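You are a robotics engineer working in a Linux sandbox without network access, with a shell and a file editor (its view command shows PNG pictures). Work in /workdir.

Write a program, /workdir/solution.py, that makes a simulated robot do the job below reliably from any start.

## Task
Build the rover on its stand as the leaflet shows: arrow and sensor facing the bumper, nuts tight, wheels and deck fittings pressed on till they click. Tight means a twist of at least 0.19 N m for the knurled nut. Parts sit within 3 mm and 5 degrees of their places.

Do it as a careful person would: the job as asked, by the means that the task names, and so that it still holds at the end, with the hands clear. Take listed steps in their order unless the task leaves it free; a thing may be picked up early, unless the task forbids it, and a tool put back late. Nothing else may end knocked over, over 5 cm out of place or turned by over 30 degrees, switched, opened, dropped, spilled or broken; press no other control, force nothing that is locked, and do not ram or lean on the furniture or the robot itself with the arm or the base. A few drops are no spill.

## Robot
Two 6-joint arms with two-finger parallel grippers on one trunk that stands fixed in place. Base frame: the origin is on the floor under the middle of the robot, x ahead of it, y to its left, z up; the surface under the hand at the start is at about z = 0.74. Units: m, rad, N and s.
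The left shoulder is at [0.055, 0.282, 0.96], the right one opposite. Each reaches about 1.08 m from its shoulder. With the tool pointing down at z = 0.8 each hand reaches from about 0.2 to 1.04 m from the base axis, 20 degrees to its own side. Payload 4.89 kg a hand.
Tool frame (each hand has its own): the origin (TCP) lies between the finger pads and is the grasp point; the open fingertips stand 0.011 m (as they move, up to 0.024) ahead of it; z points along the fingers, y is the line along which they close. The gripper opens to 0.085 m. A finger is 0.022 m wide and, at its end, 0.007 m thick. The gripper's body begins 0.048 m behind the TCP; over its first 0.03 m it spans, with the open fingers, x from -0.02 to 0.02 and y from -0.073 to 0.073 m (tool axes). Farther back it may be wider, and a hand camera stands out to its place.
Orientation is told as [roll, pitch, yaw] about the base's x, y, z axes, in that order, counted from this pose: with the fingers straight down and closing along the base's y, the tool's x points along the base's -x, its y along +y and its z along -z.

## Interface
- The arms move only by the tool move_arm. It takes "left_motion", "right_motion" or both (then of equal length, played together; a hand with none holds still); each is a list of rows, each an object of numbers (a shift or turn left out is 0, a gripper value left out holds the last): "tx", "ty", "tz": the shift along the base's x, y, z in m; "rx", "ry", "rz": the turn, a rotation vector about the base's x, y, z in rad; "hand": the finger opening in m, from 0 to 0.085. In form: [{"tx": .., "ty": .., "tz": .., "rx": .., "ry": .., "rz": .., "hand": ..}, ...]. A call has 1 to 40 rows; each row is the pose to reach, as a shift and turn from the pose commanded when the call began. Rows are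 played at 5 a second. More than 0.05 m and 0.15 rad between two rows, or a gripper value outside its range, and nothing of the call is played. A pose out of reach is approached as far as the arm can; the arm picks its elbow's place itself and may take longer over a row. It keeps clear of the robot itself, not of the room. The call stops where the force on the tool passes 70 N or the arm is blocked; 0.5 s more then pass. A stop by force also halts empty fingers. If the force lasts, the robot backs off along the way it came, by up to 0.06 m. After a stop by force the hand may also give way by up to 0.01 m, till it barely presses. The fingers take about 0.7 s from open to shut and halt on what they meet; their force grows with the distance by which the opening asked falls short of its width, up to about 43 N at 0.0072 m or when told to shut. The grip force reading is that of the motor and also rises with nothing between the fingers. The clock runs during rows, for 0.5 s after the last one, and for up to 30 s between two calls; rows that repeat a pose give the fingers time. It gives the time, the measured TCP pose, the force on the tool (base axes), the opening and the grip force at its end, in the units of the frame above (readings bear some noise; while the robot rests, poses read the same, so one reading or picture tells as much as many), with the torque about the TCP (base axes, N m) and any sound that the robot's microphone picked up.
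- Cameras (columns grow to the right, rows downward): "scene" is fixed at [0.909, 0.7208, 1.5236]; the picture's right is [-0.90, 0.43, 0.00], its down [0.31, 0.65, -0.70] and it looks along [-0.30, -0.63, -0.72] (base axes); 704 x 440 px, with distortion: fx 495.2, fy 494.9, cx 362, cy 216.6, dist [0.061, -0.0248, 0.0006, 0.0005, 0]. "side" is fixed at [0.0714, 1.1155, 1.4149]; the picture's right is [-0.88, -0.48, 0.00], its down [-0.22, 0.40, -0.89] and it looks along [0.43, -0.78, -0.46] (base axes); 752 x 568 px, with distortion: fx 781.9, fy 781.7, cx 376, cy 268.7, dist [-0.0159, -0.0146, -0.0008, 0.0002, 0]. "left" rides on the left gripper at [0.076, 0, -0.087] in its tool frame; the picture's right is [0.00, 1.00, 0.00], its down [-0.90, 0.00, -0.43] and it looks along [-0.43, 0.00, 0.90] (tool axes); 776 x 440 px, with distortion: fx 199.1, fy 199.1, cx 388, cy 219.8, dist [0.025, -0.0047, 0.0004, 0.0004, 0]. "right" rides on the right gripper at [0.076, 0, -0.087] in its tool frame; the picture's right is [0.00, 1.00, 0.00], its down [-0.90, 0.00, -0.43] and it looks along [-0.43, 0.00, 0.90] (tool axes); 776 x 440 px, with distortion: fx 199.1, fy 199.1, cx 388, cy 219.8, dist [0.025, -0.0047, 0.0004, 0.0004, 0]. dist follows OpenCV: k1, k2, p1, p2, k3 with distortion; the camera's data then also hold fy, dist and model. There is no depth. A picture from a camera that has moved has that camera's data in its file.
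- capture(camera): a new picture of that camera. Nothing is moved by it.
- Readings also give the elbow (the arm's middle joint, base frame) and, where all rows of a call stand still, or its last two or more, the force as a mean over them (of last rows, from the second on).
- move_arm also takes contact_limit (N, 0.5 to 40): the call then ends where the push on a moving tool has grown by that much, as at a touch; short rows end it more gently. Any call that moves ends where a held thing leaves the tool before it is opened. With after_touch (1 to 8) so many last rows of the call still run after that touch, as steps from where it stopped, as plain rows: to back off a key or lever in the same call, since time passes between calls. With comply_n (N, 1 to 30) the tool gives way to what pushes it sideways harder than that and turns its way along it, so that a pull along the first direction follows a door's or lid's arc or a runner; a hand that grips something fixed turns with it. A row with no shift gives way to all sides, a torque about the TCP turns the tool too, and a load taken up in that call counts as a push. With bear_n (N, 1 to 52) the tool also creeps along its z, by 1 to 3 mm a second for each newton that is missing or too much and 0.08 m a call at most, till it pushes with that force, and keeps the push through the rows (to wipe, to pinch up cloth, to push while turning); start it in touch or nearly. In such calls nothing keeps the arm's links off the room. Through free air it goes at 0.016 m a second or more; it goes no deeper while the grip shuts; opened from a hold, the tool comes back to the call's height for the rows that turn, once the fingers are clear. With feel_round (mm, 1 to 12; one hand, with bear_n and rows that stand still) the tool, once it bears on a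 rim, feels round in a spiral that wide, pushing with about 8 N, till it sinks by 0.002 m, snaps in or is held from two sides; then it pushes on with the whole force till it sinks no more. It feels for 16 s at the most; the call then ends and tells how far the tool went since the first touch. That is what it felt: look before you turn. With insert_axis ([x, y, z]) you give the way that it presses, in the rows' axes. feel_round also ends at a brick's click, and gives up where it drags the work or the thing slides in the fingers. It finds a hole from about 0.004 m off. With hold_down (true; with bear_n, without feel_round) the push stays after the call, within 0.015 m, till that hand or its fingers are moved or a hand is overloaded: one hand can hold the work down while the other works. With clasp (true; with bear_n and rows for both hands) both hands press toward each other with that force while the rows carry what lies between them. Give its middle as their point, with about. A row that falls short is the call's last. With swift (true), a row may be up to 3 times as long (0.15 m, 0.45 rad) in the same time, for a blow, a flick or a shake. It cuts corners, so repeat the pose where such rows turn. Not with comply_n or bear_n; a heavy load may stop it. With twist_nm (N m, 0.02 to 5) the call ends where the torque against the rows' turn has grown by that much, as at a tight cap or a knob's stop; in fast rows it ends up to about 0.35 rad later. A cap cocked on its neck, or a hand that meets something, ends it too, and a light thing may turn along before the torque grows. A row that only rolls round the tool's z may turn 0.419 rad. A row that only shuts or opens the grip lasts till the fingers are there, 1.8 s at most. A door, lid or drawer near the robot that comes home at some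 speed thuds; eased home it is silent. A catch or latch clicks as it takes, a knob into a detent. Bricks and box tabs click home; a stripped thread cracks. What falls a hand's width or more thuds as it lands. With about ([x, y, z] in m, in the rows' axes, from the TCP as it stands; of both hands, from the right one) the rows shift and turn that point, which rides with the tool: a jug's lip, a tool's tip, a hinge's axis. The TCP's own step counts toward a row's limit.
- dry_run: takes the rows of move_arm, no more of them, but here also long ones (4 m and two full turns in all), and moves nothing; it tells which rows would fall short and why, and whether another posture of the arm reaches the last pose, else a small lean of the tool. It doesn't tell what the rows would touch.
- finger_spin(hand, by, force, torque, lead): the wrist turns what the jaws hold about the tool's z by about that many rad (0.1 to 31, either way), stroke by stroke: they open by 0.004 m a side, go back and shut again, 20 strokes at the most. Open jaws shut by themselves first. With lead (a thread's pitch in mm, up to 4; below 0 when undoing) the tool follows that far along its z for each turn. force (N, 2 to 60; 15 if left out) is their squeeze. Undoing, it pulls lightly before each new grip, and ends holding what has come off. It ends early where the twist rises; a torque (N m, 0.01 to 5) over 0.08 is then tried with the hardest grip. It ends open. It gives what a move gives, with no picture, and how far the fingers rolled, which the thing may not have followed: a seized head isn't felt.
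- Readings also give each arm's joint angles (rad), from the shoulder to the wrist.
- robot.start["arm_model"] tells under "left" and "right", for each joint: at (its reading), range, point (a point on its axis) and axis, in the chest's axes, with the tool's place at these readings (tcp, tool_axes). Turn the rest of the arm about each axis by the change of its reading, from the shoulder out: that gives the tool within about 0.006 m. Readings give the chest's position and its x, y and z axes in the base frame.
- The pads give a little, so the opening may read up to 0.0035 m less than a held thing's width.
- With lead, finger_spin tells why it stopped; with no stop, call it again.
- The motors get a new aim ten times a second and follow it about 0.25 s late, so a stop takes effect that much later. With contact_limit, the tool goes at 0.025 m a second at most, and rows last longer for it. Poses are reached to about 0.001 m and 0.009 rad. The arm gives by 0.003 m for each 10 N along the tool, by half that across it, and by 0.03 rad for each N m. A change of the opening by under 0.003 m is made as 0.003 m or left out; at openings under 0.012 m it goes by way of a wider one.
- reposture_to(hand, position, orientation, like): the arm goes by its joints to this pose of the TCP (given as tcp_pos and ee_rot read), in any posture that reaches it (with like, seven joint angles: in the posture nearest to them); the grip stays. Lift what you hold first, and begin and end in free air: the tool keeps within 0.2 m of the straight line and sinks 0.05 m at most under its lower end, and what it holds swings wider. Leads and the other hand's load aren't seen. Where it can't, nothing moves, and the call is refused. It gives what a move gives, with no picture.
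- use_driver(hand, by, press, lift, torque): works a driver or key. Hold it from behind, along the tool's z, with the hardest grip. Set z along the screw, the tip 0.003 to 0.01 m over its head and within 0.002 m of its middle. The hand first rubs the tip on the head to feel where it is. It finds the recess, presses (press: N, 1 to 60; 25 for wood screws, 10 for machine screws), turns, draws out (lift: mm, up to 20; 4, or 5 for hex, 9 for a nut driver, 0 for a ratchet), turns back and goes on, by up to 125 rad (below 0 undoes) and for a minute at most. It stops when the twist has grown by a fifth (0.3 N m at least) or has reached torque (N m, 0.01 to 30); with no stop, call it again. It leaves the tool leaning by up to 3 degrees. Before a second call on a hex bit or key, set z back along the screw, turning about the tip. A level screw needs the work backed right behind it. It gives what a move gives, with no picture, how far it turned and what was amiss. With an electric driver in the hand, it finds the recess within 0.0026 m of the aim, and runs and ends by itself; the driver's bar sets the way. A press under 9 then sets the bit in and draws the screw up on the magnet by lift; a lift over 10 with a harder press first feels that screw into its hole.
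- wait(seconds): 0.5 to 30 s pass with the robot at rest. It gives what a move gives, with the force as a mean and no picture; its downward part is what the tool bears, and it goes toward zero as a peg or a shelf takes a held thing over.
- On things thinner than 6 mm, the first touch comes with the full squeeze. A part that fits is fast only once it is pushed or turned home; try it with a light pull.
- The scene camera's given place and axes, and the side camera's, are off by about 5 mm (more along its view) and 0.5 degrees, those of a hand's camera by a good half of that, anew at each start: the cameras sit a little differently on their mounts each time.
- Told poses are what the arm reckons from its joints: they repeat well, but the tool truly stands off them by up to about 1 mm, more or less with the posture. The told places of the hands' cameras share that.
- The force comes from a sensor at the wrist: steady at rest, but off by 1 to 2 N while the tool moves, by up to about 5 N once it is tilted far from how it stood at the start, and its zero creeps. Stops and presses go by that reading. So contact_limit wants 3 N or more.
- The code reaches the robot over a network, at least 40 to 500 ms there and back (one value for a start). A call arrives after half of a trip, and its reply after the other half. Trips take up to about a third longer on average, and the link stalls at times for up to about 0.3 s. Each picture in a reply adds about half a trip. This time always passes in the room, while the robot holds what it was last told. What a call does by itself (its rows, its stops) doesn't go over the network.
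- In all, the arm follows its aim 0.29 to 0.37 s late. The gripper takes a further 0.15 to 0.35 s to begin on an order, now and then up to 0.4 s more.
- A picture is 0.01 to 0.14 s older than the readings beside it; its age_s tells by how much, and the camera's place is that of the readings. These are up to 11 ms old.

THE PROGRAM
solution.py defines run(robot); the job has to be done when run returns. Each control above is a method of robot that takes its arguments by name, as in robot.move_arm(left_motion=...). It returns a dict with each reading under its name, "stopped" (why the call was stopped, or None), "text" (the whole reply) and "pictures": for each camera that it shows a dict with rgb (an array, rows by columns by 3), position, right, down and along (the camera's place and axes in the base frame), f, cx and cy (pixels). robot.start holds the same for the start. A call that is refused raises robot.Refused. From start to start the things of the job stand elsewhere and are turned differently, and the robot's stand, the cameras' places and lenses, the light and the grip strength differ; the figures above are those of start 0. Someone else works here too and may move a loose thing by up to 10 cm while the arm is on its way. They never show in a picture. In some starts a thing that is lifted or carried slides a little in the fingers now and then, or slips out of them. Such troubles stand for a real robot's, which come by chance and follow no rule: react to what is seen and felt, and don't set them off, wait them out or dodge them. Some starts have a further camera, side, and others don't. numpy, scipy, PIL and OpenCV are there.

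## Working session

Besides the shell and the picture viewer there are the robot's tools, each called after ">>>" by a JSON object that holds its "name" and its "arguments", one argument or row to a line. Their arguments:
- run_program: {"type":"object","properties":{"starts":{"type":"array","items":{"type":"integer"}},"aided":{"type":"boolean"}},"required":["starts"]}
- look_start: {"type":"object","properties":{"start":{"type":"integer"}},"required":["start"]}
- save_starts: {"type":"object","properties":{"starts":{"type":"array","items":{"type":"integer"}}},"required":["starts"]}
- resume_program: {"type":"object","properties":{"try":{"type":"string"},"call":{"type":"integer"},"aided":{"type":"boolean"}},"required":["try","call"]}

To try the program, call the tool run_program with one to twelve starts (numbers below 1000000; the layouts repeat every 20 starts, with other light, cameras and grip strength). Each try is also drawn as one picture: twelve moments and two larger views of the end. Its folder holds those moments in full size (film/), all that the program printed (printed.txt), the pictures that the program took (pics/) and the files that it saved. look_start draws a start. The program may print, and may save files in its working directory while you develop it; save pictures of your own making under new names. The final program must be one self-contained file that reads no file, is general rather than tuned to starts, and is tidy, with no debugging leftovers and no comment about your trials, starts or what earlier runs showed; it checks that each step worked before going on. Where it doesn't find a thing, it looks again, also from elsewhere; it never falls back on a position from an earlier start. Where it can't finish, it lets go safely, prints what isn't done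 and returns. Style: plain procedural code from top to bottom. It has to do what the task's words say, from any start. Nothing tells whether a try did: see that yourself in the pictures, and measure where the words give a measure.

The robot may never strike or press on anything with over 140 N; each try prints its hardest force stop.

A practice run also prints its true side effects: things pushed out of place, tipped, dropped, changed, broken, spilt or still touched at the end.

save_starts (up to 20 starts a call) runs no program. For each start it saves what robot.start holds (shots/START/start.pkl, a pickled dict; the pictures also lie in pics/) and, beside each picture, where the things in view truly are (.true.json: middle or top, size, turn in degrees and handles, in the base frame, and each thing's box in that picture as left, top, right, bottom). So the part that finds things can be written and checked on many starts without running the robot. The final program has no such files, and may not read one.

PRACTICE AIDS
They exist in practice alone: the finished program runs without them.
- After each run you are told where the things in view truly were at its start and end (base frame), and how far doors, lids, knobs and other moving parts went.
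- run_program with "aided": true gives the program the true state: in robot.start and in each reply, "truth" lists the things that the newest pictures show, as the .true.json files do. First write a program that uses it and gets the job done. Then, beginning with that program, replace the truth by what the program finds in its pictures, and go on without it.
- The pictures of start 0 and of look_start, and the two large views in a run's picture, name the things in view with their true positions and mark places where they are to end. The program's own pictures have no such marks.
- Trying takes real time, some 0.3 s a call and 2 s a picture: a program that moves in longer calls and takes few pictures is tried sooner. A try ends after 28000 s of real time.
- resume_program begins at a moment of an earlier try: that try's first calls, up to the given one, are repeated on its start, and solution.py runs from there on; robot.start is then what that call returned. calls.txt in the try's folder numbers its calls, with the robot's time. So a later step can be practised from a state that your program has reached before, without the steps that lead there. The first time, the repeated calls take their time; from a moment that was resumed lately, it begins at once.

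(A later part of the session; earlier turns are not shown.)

```bash
cd /workdir; cat src/g_room.py src/h_survey.py
```

```text
# ---------------------------------------------------------------- keeping clear

def gaps(things, points, reach=0.03):
    """How far each point is from the table and from those things that are within reach of it."""
    gap = points[:, 2] - TABLE
    low, high = points.min(0, initial=9) - reach, points.max(0, initial=-9) + reach
    for thing in things:
        corners = thing["shape"]["corners"]
        placed = apply(thing["pose"], corners)
        if (placed.max(0) > low).all() and (placed.min(0) < high).all():
            local = apply(inverse(thing["pose"]), points)
            near = np.flatnonzero(((local > corners.min(0) - reach) & (local < corners.max(0) + reach)).all(1))
            gap[near] = np.minimum(gap[near], depths(thing["shape"], local[near]).min(1))
    return gap


def thinned(points, spacing):
    return points[np.unique(np.floor(points / spacing), axis=0, return_index=True)[1]]


def gripper_points(opening):
    """Points on the gripper, close together on the fingers, and the room that each of them asks for."""
    shape = gripper_shape(opening)
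    if "probes" not in shape:
        points = np.vstack([shape["corners"], shape["edge points"], shape["skin"]])
        points = points[depths(shape, points).min(1) > -0.5 * MM]
        points = np.vstack([thinned(points[points[:, 2] > -0.02], 3.5 * MM), thinned(points[points[:, 2] <= -0.02], 0.01)])
        shape["probes"] = points, np.clip(0.15 * (-0.01 - points[:, 2]), 0, 6 * MM)
    return shape["probes"]


def clearance(things, tools, opening, load=np.zeros((0, 3)), reach=0.012):
    """The room left round the gripper and the points of its load, for each of the tool's poses."""
    points, margins = gripper_points(opening)
    points, margins = np.vstack([points, load]), np.r_[margins, np.zeros(len(load))]
    return np.array([min((gaps(things, apply(tool, points), reach) - margins).min(), reach) for tool in tools])


def surroundings(job, hand):
    """All that a hand can meet or see: the things at rest, the other gripper and what that one holds."""
    arm = job[OTHER[hand]]
    things = job["things"] + [{"shape": gripper_shape(read_opening(job, OTHER[hand])), "pose": arm["aim"]}]
    if arm["held"]:
        arm["held"]["pose"] = arm["aim"] @ arm["grip"]
        things.append(arm["held"])
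    return things


def link_points(model, joints):
    """Points along the forearm and the wrist."""
    corners = arm_frames(model, np.array(joints))[0][3:]
    return np.vstack([np.linspace(start, end, 8) for start, end in zip(corners, corners[1:])])


def can_reach(job, hand, tool):
    """Whether the arm reaches a pose with its forearm and wrist clear of the things and of the other arm."""
    joints = joints_at(job, hand, tool)
    if joints is None:
        return False
    links = link_points(job[hand]["model"], joints)
    other_links = link_points(job[OTHER[hand]]["model"], job["reply"][OTHER[hand] + "_joint angles"])
    return gaps(job["things"], links, 0.08).min() > 0.07 and np.linalg.norm(links[:, None] - other_links, axis=2).min() > 0.18


def raised(job, hand, tool, height):
    """A pose lifted to a height at least, and drawn toward the shoulder if it is out of reach there."""
    if tool[2, 3] >= height:
        return tool
    lifted = shifted(tool, Z * (height - tool[2, 3]))
    inward = unit((job[hand]["model"]["point"][0] - tool[:3, 3]) * (1, 1, 0))
    options = (shifted(lifted, inward * back) for back in np.arange(0, 0.12, 0.015))
    return next((option for option in options if joints_at(job, hand, option) is not None), lifted)


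def travel(job, hand, goal, opening=None):
    """Go to a pose over the things: up, across and down. Returns whether the tool got there."""
    arm, things = job[hand], surroundings(job, hand)
    load = apply(arm["grip"], thinned(arm["held"]["shape"]["skin"], 5 * MM)) if arm["held"] else np.zeros((0, 3))
    width, routes = max(opening or 0, read_opening(job, hand)), []
    for height in min(arm["aim"][2, 3], goal[2, 3]) + np.arange(0, 0.2, 0.02):
        stops = [raised(job, hand, tool, height) for tool in (arm["aim"], goal)]
        crossing = [stops[0]] + way_between(arm["model"], *stops, 0.02)
        routes.append((clearance(things, crossing, width, load, 0.03).min(), stops))
        if routes[-1][0] > 0.018:
            break
    up, across = max(routes, key=lambda route: route[0])[1]
    if up is not arm["aim"] and not move(job, hand, up):
        return False
    return move(job, hand, across, opening) and (across is goal or move(job, hand, goal, stride=0.03))


def park(job, hand):
    """Take a hand out of the other one's way."""
    middle = centre_of(job["chassis"])[1] if job["chassis"] else 0
    goal = upright((0.45, middle + HANDS[hand] * 0.37, 1.0))
    return length(step_between(job[hand]["aim"], goal)) < 0.02 or travel(job, hand, goal)


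# ---------------------------------------------------------------- looking

# Stances for looking: spin toward the other hand's side, lean, aside and height, as in viewpoint().
FROM_ABOVE = list(product((-0.7, 0, 0.7), (0, 0.5), (-0.75, 0, 0.75), (0.18,)))
FROM_THE_SIDE = list(product((0.4, 0.8, 1.2, 1.6, 2.0), (0.8, 1.0), (0,), (0.13,)))


def take_view(job, hand):
    picture = call(job, "capture", camera=hand)["pictures"][hand]
    view, arm = make_view(job, hand, picture), job[hand]
    arm["offsets"].append(read_tool(job, hand)[:3, 3] - (view["told"] @ inverse(CAMERA_MOUNT))[:3, 3])
    arm["shift"] = np.mean(arm["offsets"][:15], axis=0)
    return view


def viewpoint(job, hand, point, spin, lean, aside, height):
    """A clear tool pose whose camera sees a point from a height or a little more, or None.

    lean tips the fingers away from the camera; aside puts the point that far to the side of the picture.
    """
    tool = upright((0, 0, 0), spin, lean * np.array([np.sin(spin), -np.cos(spin), 0]))
    ray = tool[:3, :3] @ (-0.12, aside, 1)
    for rise in (0, 0.025, 0.05):
        goal = shifted(tool, point + ray * (height + rise) / ray[2] - apply(tool, CAMERA_MOUNT[:3, 3]))
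        if clearance(surroundings(job, hand), [goal], OPEN, reach=0.03)[0] > 0.019:
            return goal if can_reach(job, hand, goal) else None
    return None


def views_from(job, hand, goals):
    return [take_view(job, hand) for goal in goals if goal is not None and travel(job, hand, goal, OPEN)]


def look_round(job, hand, thing, count, stances=FROM_ABOVE, rays=()):
    """Take close views of a thing from directions that differ from one another and from the given rays."""
    others, centre, options, rays, views = without(surroundings(job, hand), thing), centre_of(thing), [], list(rays), []
    skin = apply(thing["pose"], thinned(thing["shape"]["skin"], 0.3 * thing["shape"]["radius"]))
    for spin, lean, aside, height in stances:
        goal = viewpoint(job, hand, centre, -HANDS[hand] * spin, lean, aside, height)
        if goal is not None:
            eye = apply(goal, CAMERA_MOUNT[:3, 3])
            options.append((goal, centre - eye, (nearest_hit(others, eye, skin - eye)[0] < 0.97).mean()))
    while options and len(views) < count:
        merits = [min([angle(ray, other) for other in rays] + [1.1]) + min(angle(ray, -Z), 0.6) / 2 - 1.5 * hidden
                  - 2 * length(ray) - 0.15 * length(step_between(job[hand]["aim"], goal)) for goal, ray, hidden in options]
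        goal, ray, _ = options.pop(int(np.argmax(merits)))
        rays.append(ray)
        views += views_from(job, hand, [goal])
    return views


def look_over(job, hand, middle, height=0.26):
    """Take views that cover about 0.4 m by 0.5 m of the bench round a point."""
    spots = [(-0.08, -0.1, 0), (0.08, -0.1, 0.3), (0.08, 0.1, 0.3), (-0.08, 0.1, 0)]
    return views_from(job, hand, [viewpoint(job, hand, np.array([middle[0] + ahead, middle[1] + HANDS[hand] * out, TABLE]),
                                            0, lean, 0, height) for ahead, out, lean in spots])


# ---------------------------------------------------------------- knowing where everything is

PART_COUNTS = {"deck": 1, "motor": 4, "wheel": 4, "battery": 1, "sensor": 1, "board": 1, "beacon": 1, "nut": 2, "antenna": 1}
ANTENNA_SOCKET = pose(np.array([-125.5, 135.6, 9.4]) * MM)
TRAY_TOP = TABLE + 8.7 * MM
BENCH_HALF = (0.32, 0.58)


def hand_for(job, point):
    return "left" if point[1] > centre_of(job["chassis"])[1] else "right"


def mounted_parts(job):
    return [step["part"] for step in job["steps"] if step["part"]]


def loose_parts(job, *kinds):
    return [thing for thing in without(job["things"], *mounted_parts(job)) if thing["kind"] in (kinds or PART_COUNTS)]


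def find_chassis(job):
    """Look over the bench from high up, and from farther out if that is not enough. Returns the views."""
    views = []
    for ahead, spin in ((0.52, 0), (0.66, 0.5), (0.42, -0.5)):
        for hand, side in HANDS.items():
            views += views_from(job, hand, [upright((ahead + more, side * out, 1.07), side * spin, -Y * lean)
                                            for more, out, lean in ((0, 0.14, 0), (0.08, 0.14, 0.3), (0, 0.36, 0))])
            balance_colours(job, hand, [view for view in views if view["hand"] == hand])
        job["things"] = find(job, "chassis", views, [], (0.7, 0), (0.35, 0.5))
        if job["things"]:
            job["chassis"] = job["things"][0]
            break
    return views


def find_furniture(job, views):
    """Find what the arms must keep clear of: the leaflet, the bin and the walls by it."""
    for kind, hand, offset, half in (("leaflet", "left", (0.3, 0, 0), (0.15, 0.25)), ("bin", "right", (0.2, -0.5, 0), (0.25, 0.25))):
        middle = centre_of(job["chassis"]) + offset
        for height in (0.33, 0.38):
            views = views + views_from(job, hand, [viewpoint(job, hand, middle, HANDS[hand] * spin, 0.6, 0, height)
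                                                   for spin in ((-0.6, -0.1) if hand == "left" else (0.1, 0.6))])
            found = find(job, kind, views, job["things"], middle, half)
            if found:
                walls = [make_thing("walls", pose(found[0]["pose"][:3, 3]))] if kind == "bin" else []
                job["things"] += found + walls
                break
        park(job, hand)


def fit_cameras(job, views):
    for hand in HANDS:
        near = [part for part in loose_parts(job) if hand_for(job, centre_of(part)) == hand]
        fit_camera(job, hand, [job["chassis"]] + near, [view for view in views if view["hand"] == hand])


def add_trays(job):
    """Each tray is known by the two motors or the two wheels that stand side by side on it."""
    for hand, side in HANDS.items():
        for kind, inset in (("motor", 0), ("wheel", 0.0855)):
            pair = sorted((part["pose"][:3, 3] for part in loose_parts(job, kind) if hand_for(job, centre_of(part)) == hand),
                          key=lambda point: side * point[0])
            if len(pair) == 2 and abs(length(pair[1] - pair[0]) - 0.0855) < 0.005:
                across = unit((pair[1] - pair[0]) * (1, 1, 0))
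                axes = np.c_[across, np.cross(Z, across), Z]
                at = (pair[0] + pair[1]) / 2 - axes[:, 1] * inset
                job["things"].append(make_thing(hand + " tray", pose((at[0], at[1], TRAY_TOP), axes)))
                break


def add_parts(job, views, kinds):
    for kind in kinds:
        missing = PART_COUNTS[kind] - len(loose_parts(job, kind))
        if missing:
            job["things"] += find(job, kind, views, job["things"], centre_of(job["chassis"]), BENCH_HALF, missing)


def survey(job):
    """Find the chassis, the furniture and the parts, and how the hands' cameras sit."""
    high_views = find_chassis(job)
    if not job["chassis"]:
        return False
    find_furniture(job, high_views)
    middle, views = centre_of(job["chassis"]), []
    for hand, side in HANDS.items():
        stances = ((-1.5, 0), (-1, 0.55), (0, 0), (0, 0.55), (1, 0.55), (1.5, 0))
        own = views_from(job, hand, [viewpoint(job, hand, middle, side * spin, lean, 0, 0.2) for spin, lean in stances])
        job["chassis"].update(best_fit(job, job["chassis"], own, []))
        fit_camera(job, hand, [job["chassis"]], own)
        views += own + look_over(job, hand, middle + (0.06, side * 0.3, 0))
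        park(job, hand)
    for _ in range(2):
        add_parts(job, views + high_views, ("deck", "motor", "wheel"))
        fit_cameras(job, views)
    add_trays(job)
    for tray in loose_parts(job, "right tray"):
        antenna = best_fit(job, dict(make_thing("antenna", tray["pose"] @ ANTENNA_SOCKET), match=0), views, job["things"])
        job["things"] += [antenna] if is_found(antenna) else []
    add_parts(job, views + high_views, PART_COUNTS)
    return True


def whole_rover(job):
    """The chassis and the parts on it as one thing."""
    pieces, to_chassis = [job["chassis"]] + mounted_parts(job), inverse(job["chassis"]["pose"])
    SHAPES["rover"] = make_shape([placed(part, to_chassis @ piece["pose"])
                                  for piece in pieces for part in piece["shape"]["solids"]], 4)
    return make_thing("rover", job["chassis"]["pose"]), pieces


def follow_rover(job, views, extras=(), search=False):
    """Bring the rover's pose up to date, as its stand may slide. Returns whether the views bear it out."""
    rover, pieces = whole_rover(job)
    others = without(job["things"], *pieces) + list(extras)
    if search:
        rover = next(iter(find(job, "rover", views, others, centre_of(rover), (0.2, 0.2))), rover)
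    at, outline = fit_edges(job, rover, views, others, (0.003, 0.003, 0.0005, 0.002, 0.002, 0.03), reaches=(5, 3, 1.5))
    if outline > 0.4:
        motion = at @ inverse(job["chassis"]["pose"])
        for piece in pieces:
            piece["pose"] = motion @ piece["pose"]
    return outline > 0.4


def refit(job, thing, views, thorough=True):
    """Fit a known thing to new views. Returns whether it is still about there."""
    others, views = without(job["things"], thing), views_of(job, views, thing, 5)
    if thorough:
        fit = best_fit(job, thing, views, others)
    else:
        fit = refined(job, thing, views, others, patches_round(job, thing, views, others), [0.002] * 3 + [0.1] * 3)
    if is_found(fit):
        thing.update(fit)
    return is_found(fit)


def seems_gone(job, thing, views):
    """Whether the views show bare bench where a thing should be."""
    patches = patches_round(job, thing, views, without(job["things"], thing))
    return colour_match(thing["shape"], thing["pose"][None], patches)[0] < -0.05


def search(job, kind, middle):
    """Look for one more part of a kind round a point of the bench, and add it to the known things."""
    hand = hand_for(job, middle)
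    park(job, OTHER[hand])
    for part in find(job, kind, look_over(job, hand, middle), job["things"], middle, (0.2, 0.25), 2):
        if refit(job, part, look_round(job, hand, part, 3)):
            job["things"].append(part)
            return


def examine(job, part):
    """Look closely at a loose part and its neighbours. Returns the views, or none if it is no longer there."""
    hand = hand_for(job, centre_of(part))
    park(job, OTHER[hand])
    views = look_round(job, hand, part, 3)
    for other in without(loose_parts(job), part):
        if length(centre_of(other) - centre_of(part)) < 0.14 and not refit(job, other, views, thorough=False):
            if seems_gone(job, other, views) and not refit(job, other, views):
                job["things"] = without(job["things"], other)
                job["things"] += find(job, other["kind"], views, job["things"], centre_of(other), (0.13, 0.13))
    if refit(job, part, views):
        return views
    job["things"] = without(job["things"], part)
    search(job, part["kind"], centre_of(part))
    return []


def locate(job, kind, seat):
    """The loose part of a kind that lies nearest to a seat; if none is known, the bench is searched for one."""
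    for (ahead, out), side in product(((0.06, 0.3), (0, 0.01), (-0.2, 0.25), (0.1, 0.38)), (-1, 1)):
        if not loose_parts(job, kind):
            search(job, kind, centre_of(job["chassis"]) + (ahead, side * out, 0))
    return min(loose_parts(job, kind), key=lambda part: length(centre_of(part) - seat[:3, 3]), default=None)
```

```bash
cd /workdir; cat src/i_grasp.py src/j_handle.py
```

```text
# ---------------------------------------------------------------- choosing a grasp

# Where a part may be pinched: the middle of the place, its half sizes (mm) and the axis along which the fingers close.
PINCHES = {
    "motor": [((0, -10.6, 0), (12.65, 10, 12), 0)],
    "battery": [((0, 0, 0), (11, 34.5, 11), 1), ((0, 0, 0), (15.4, 11, 11), 0)],
    "deck": [((0, 0, -4), (11, 28.1, 4), 1)],
    "nut": [((0, 0, 2.8), (12.4, 0, 4.7), 0)],
    "wheel": [((0, 0, 0), (27.85, 8, 0), 0)],
    "board": [((0, 0, 5.8), (18.1, 11, 5.8), 0), ((0, 0, 5.8), (11, 24.5, 5.8), 1)],
    "sensor": [((1.4, 0, 53.6), (7, 22.5, 11), 1), ((0, 0, 28), (7.75, 7.75, 11), 1), ((0, 0, 28), (7.75, 7.75, 11), 0)],
    "antenna": [((0, 0, 16), (6.3, 0, 8), 0)],
    "beacon": [((0, 0, 14), (9.05, 0, 8.5), 0)],
}
REST_SIDES = {"nut": [Z, X], "sensor": [X, -X], "beacon": [X], "antenna": [X]}
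GRASPS = {}
MOST_LEAN = 1.1
SPREAD = 8 * MM
BACK_OFF = pose((0, 0, -0.045))


def grasps_of(kind):
    """The grasps that hold a part well: the tool's poses in the part's frame, the widths and the costs."""
    if kind not in GRASPS:
        points, grasps = thinned(SHAPES[kind]["skin"], 3 * MM), []
        for middle, half, axis in PINCHES[kind]:
            middle, half, closing = np.array(middle) * MM, np.array(half) * MM, np.eye(3)[axis]
            width, options = 2 * half[axis], []
            patch = middle + np.array(list(product(np.linspace(-1, 1, 7), repeat=3))) * half * (1 - closing)
            for turn in range(24):
                approach = Rotation.from_rotvec(closing * turn * np.pi / 12).apply(np.roll(closing, 1))
                centred = pose(middle, np.c_[np.cross(closing, approach), closing, approach])
                for bite, aside in product((1.5, 3, 4.5, 6.5, 9, 12), (-8, -5, -2.5, 0, 2.5, 5, 8)):
                    tool = shifted(centred, centred[:3, :3] @ (aside * MM, 0, bite * MM - fingertip(width)))
                    across, _, ahead = apply(inverse(tool), patch).T
                    inset = np.minimum(11 * MM - np.abs(across), fingertip(width) - ahead)
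                    hold = np.sqrt(np.clip(inset / (8 * MM), 0, 1)).mean()
                    swept = np.vstack([apply(inverse(tool), points) + Z * back for back in (-3 * MM, 0.01, 0.025)])
                    if hold > 0.35 and depths(gripper_shape(width + 4 * MM), swept).min() > 0:
                        options.append((tool, hold - 0.01 * abs(aside)))
            best = max(hold for _, hold in options)
            grasps += [(tool @ pose(turn=Z * spin), width, 1 - hold / best) for tool, hold in options for spin in (0, np.pi)]
        GRASPS[kind] = [np.array(column) for column in zip(*grasps)]
    return GRASPS[kind]


def spaced_twins(kind, at):
    """At most 24 of a part's twin poses, beginning with the one whose x axis lies most level."""
    options = twins(kind, at)
    return np.roll(options, -np.argmin(np.abs(options[:, 2, 0])), 0)[::len(options) // 24 or 1]


def crowding(room):
    """The cost of having only so much room round the hand."""
    return np.where(room < 0.8 * MM, np.inf, 0.6 * np.maximum(1 - room / (4.5 * MM), 0) ** 2)


def stance_cost(job, hand, things, tool, width, reached):
    """What speaks against holding a part with the tool in this pose; reached keeps what is known of the arm's reach."""
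    room = 1.0
    for opening, back in ((width + SPREAD, 0), (width, 0), (width + SPREAD, 0.012), (width + SPREAD, 0.03)):
        room = min(room, clearance(things, [tool @ pose((0, 0, -back))], opening)[0])
        if np.isinf(crowding(room)):
            return np.inf
    key = tuple(np.round(tool[:3].ravel() * 50))
    if key not in reached:
        reached[key] = can_reach(job, hand, tool) and can_reach(job, hand, shifted(tool @ BACK_OFF, Z * 0.03))
    return crowding(room) if reached[key] else np.inf


def rate_stances(hand, things, poses, tools, widths):
    """The tool's poses for all grasps on a part in each of these poses, with the least that each can cost."""
    stances = poses @ tools[:, None]
    lean = np.arccos(np.clip(-stances[..., 2, 2], -1, 1))
    spin = np.arctan2(-stances[..., 1, 0], -stances[..., 0, 0]) + 0.1 * HANDS[hand]
    posture = np.where(lean < MOST_LEAN, 0.5 * lean ** 2 + 0.03 * np.abs(spin), np.inf)
    grasp, twin = np.nonzero(np.isfinite(posture))
    room, opening = np.zeros(lean.shape), widths[grasp] + SPREAD
    tips = [np.c_[np.full(len(grasp), across), side * (opening / 2 + out), fingertip(opening), np.ones(len(grasp))]
            for across, side, out in product((-11 * MM, 11 * MM), (-1, 1), (0, 7 * MM))]
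    room[grasp, twin] = np.min([gaps(things, np.einsum("nij,nj->ni", stances[grasp, twin, :3], tip), 5 * MM) for tip in tips], 0)
    return {"poses": poses, "stances": stances, "posture": posture, "costs": posture + crowding(room),
            "checked": np.zeros(lean.shape, bool)}


def plan_grasp(job, hand, part, goals, ignored=(), coaxial=False):
    """The best way to take a part so that it can be put into one of the goal poses, or None."""
    tools, widths, costs = grasps_of(part["kind"])
    costs = costs + job["random"].random(len(costs)) * job["setbacks"] * 0.05
    if coaxial:
        costs[(tools[:, 2, 2] > -0.999) | (np.linalg.norm(tools[:, :2, 3], axis=1) > MM)] = np.inf
    things, reached = without(job["things"], part, *ignored), {}
    ends = [rate_stances(hand, things, poses, tools, widths) for poses in (spaced_twins(part["kind"], part["pose"]), goals)]
    totals = costs + sum(end["costs"].min(1) for end in ends)
    while np.isfinite(totals.min()):
        best = totals.argmin()
        chosen = [(end, (best, end["costs"][best].argmin())) for end in ends]
        unchecked = [(end, at) for end, at in chosen if not end["checked"][at]]
        if not unchecked:
            start, goal = (end["poses"][at[1]] for end, at in chosen)
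            return {"grasp": tools[best], "width": widths[best], "start": start, "goal": goal, "cost": totals[best]}
        end, at = unchecked[0]
        end["checked"][at] = True
        end["costs"][at] = end["posture"][at] + stance_cost(job, hand, things, end["stances"][at], widths[best], reached)
        totals[best] = costs[best] + sum(end["costs"][best].min() for end in ends)
    return None


def plan_mounting(job, hand, part, seat, ignored=()):
    return plan_grasp(job, hand, part, spaced_twins(part["kind"], seat), ignored, coaxial=part["kind"] == "nut")


def rest_poses(job, hand, part, up):
    """Poses in which a part lies on the free strip of bench in front of the rover, with a given side up."""
    kind, middle = part["kind"], centre_of(job["chassis"])
    known = [centre_of(thing) for thing in [job["chassis"]] + without(loose_parts(job), part)]
    spot = max((middle + (-0.18, HANDS[hand] * out, 0) for out in (0.1, 0.2, 0.3, 0.02)),
               key=lambda spot: min(0.11, *(length((spot - other)[:2]) for other in known)))
    return [shifted(set_on_table(kind, resting(kind, spot, up, yaw)), Z * 2 * MM) for yaw in np.arange(8) * np.pi / 4]


def plan_resting(job, hand, part, seat=None, ignored=()):
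    """A way to lay a part down in the open; where a seat is given, if possible so that it can go on from there."""
    kind, plans = part["kind"], []
    for up in REST_SIDES.get(kind, [Z]):
        rests = rest_poses(job, hand, part, up)
        while rests and (plan := plan_grasp(job, hand, part, np.vstack([spaced_twins(kind, at) for at in rests]), ignored)):
            if seat is None or plan_mounting(job, hand, dict(part, pose=plan["goal"]), seat):
                return plan
            plans.append(plan)
            rests = [at for at in rests if length(step_between(nearest_twin(kind, at, plan["goal"]), plan["goal"])) > 0.1]
    return plans[0] if plans else None


# ---------------------------------------------------------------- handling parts

GIVE = 0.3 * MM  # of the arm, for each newton
HOVER = 0.03


def grips(job, hand, width):
    return abs(read_opening(job, hand) - width) < 3.5 * MM


def let_go(job, hand, width):
    """Open the fingers a little and draw the hand back along them."""
    arm = job[hand]
    set_fingers(job, hand, width + SPREAD)
    if arm["held"]:
        job["things"].append(arm["held"])
        arm["held"]["pose"], arm["held"] = read_tool(job, hand) @ arm["grip"], None
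    slide(job, hand, arm["aim"] @ BACK_OFF, 0.008)
    correct_aim(job, hand)


def still_holds(job, hand):
    """Whether the part is still between the fingers. One that has slipped out is looked for."""
    arm = job[hand]
    if arm["held"] and not grips(job, hand, arm["width"]):
        kind, arm["held"] = arm["held"]["kind"], None
        print(f"The {kind} has slipped out of the {hand} hand.")
        let_go(job, hand, max(arm["width"], read_opening(job, hand)))
        search(job, kind, arm["aim"][:3, 3])
    return arm["held"] is not None


def approach(job, hand, goal, way, distance):
    """Feel along a way to a goal pose of the tool. Returns how far short of it the tool stays."""
    if slide(job, hand, shifted(goal, -way * distance), 4 * MM, contact_limit=8):
        slide(job, hand, goal, 1.2 * MM, contact_limit=5)
    return (goal[:3, 3] - read_tool(job, hand)[:3, 3]) @ way


def pick(job, hand, part, plan, views):
    """Take a part as planned and lift it. Returns whether it is in the hand."""
    arm, width, part["pose"] = job[hand], plan["width"], plan["start"]
    if not travel(job, hand, part["pose"] @ plan["grasp"] @ BACK_OFF, width + SPREAD):
        return False
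    view = take_view(job, hand)
    if seems_gone(job, part, [view]):
        return False
    refit(job, part, views + [view], thorough=False)
    goal = part["pose"] @ plan["grasp"]
    move(job, hand, goal @ BACK_OFF)
    if approach(job, hand, goal, goal[:3, 2], 6 * MM) < 2.5 * MM:
        set_fingers(job, hand, 0)
        if grips(job, hand, width) and slide(job, hand, shifted(arm["aim"], Z * 0.012), 2.5 * MM, contact_limit=9):
            job["things"] = without(job["things"], part)
            arm.update(held=part, grip=inverse(plan["grasp"]), width=width)
            move(job, hand, shifted(arm["aim"], Z * 0.025))
            return still_holds(job, hand)
        if read_opening(job, hand) < 2 * MM:
            job["things"] = without(job["things"], part)
            let_go(job, hand, width)
            search(job, part["kind"], centre_of(part))
            return False
    let_go(job, hand, max(width, read_opening(job, hand)))
    return False


def lay_down(job, hand, goal):
    """Set the held part down in a pose on the bench and let go of it."""
    arm = job[hand]
    tool = goal @ inverse(arm["grip"])
    if travel(job, hand, shifted(tool, Z * HOVER)):
        approach(job, hand, shifted(tool, -Z * 6 * MM), -Z, 0.016)
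    if still_holds(job, hand):
        let_go(job, hand, arm["width"])


def put_aside(job, hand):
    """Lay the held part on the free strip of bench, as well as the grasp allows."""
    arm = job[hand]
    kind, options = arm["held"]["kind"], []
    for up in REST_SIDES.get(kind, [Z]) + ANY_SIDE:
        for at in np.vstack([spaced_twins(kind, rest) for rest in rest_poses(job, hand, arm["held"], up)]):
            tool = at @ inverse(arm["grip"])
            if angle(tool[:3, 2], -Z) < MOST_LEAN:
                options.append((at, tool))
        options.sort(key=lambda option: length(step_between(arm["aim"], option[1])))
        goal = next((at for at, tool in options if stance_cost(job, hand, job["things"], tool, arm["width"], {}) < 1), None)
        if goal is not None:
            return lay_down(job, hand, goal)
    spot = centre_of(dict(arm["held"], pose=rest_poses(job, hand, arm["held"], Z)[0]))
    return lay_down(job, hand, shifted(upright(spot) @ arm["grip"], Z * 0.01))


def make_way(job, hand, part, seat, views):
    """Where no grasp leads to the seat: lay the part down afresh, or first take away a neighbour."""
    plan = plan_resting(job, hand, part, seat)
    if plan is None:
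        near = sorted(without(loose_parts(job), part), key=lambda other: length(centre_of(other) - centre_of(part)))[:4]
        for ignored in [[other] for other in near] + [near]:
            if ignored and plan_resting(job, hand, part, ignored=ignored):
                part, hand = ignored[0], hand_for(job, centre_of(ignored[0]))
                views = examine(job, part)
                plan = views and plan_resting(job, hand, part)
                break
    if plan and pick(job, hand, part, plan, views):
        lay_down(job, hand, plan["goal"])


def line_up(job, hand):
    """With a part held over the rover, measure both anew, the other hand's camera giving a second direction."""
    arm, helper = job[hand], OTHER[hand]
    held, tool = arm["held"], arm["aim"]
    held["pose"] = tool @ arm["grip"]
    views = look_round(job, helper, held, 1, FROM_THE_SIDE, [centre_of(held) - apply(tool, CAMERA_MOUNT[:3, 3])])
    views = [take_view(job, hand)] + views
    park(job, helper)
    tool, grippers = tool_pose(job, views[0]), [own_gripper(job, view) for view in views]
    held["pose"] = tool @ arm["grip"]
    if not follow_rover(job, views[:1], grippers + [held]):
        follow_rover(job, look_over(job, helper, centre_of(job["chassis"])), search=True)
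        park(job, helper)
        return False
    rover, pieces = whole_rover(job)
    for view in views[1:]:
        others = without(job["things"], *pieces) + grippers + [held]
        at, _ = fit_edges(job, rover, [view], others, [1.5 * MM] * 3 + [0.0005] * 3)
        view["told"] = shifted(view["told"], rover["pose"][:3, 3] - at[:3, 3])
    others, axes = job["things"] + grippers, tool[:3, :3]
    patches = patches_round(job, held, views, others)
    slid = climb(job, held["shape"], held["pose"][None], patches, np.array([3 * MM, 0, 4 * MM, 0, 0.15, 0]), (1,) * 8, axes)
    fits = [refined(job, dict(held, pose=at), views, others, patches, (2 * MM, 0.4 * MM, 2 * MM, 0.01, 0.06, 0.01), axes)
            for at in (held["pose"], slid[0])]
    fit = fits[1] if fits[1]["match"] > fits[0]["match"] + 0.05 else fits[0]
    arm["grip"] = inverse(tool) @ fit["pose"]
    return fit["match"] > 0.3


def push(job, ways, shifts):
    """Shift one hand or both in a single step. Returns the forces on them."""
    motions = {}
    for hand in ways:
        goal = shifted(job[hand]["aim"], shifts[hand])
        motions[hand + "_motion"], job[hand]["aim"] = rows_for(job[hand]["aim"], [goal, goal]), goal
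    call(job, "move_arm", **motions)
    return {hand: read_force(job, hand) - job[hand]["idle force"] for hand in ways}


def press_home(job, ways):
    """Press the part in each of these hands along its way until it clicks. Returns whether all are fast.

    Sideways forces are eased off on the way. Where a click was not heard, a light pull tells.
    """
    clicks, forces = job["clicks"] + len(ways), push(job, ways, {hand: np.zeros(3) for hand in ways})
    for _ in range(25):
        loads = {hand: -forces[hand] @ way for hand, way in ways.items()}
        if job["clicks"] >= clicks or max(loads.values()) > 42 or not all(grips(job, hand, job[hand]["width"]) for hand in ways):
            break
        mean = np.mean(list(loads.values()))
        forces = push(job, ways, {hand: way * 1.3 * MM + (forces[hand] + way * mean) * GIVE / 3 for hand, way in ways.items()})
    for _ in range(2):
        forces = push(job, ways, {hand: forces[hand] * GIVE * 0.7 for hand in ways})
    if job["clicks"] >= clicks:
        return True
    forces = push(job, ways, {hand: -way * 2.5 * MM for hand, way in ways.items()})
    push(job, ways, {hand: way * 2.5 * MM for hand, way in ways.items()})
    return all(forces[hand] @ way > 3.5 for hand, way in ways.items())


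def tighten(job, hand):
    """Spin the held nut down its stud. Returns whether the twist rose to the torque that makes it tight."""
    arm, is_tight = job[hand], False
    for _ in range(7):
        reason = call(job, "finger_spin", hand=hand, by=31, force=15, torque=0.26, lead=1.0)["stopped"]
        if reason:
            is_tight = "torque" in reason
            break
    arm["aim"] = read_tool(job, hand)
    return is_tight
```

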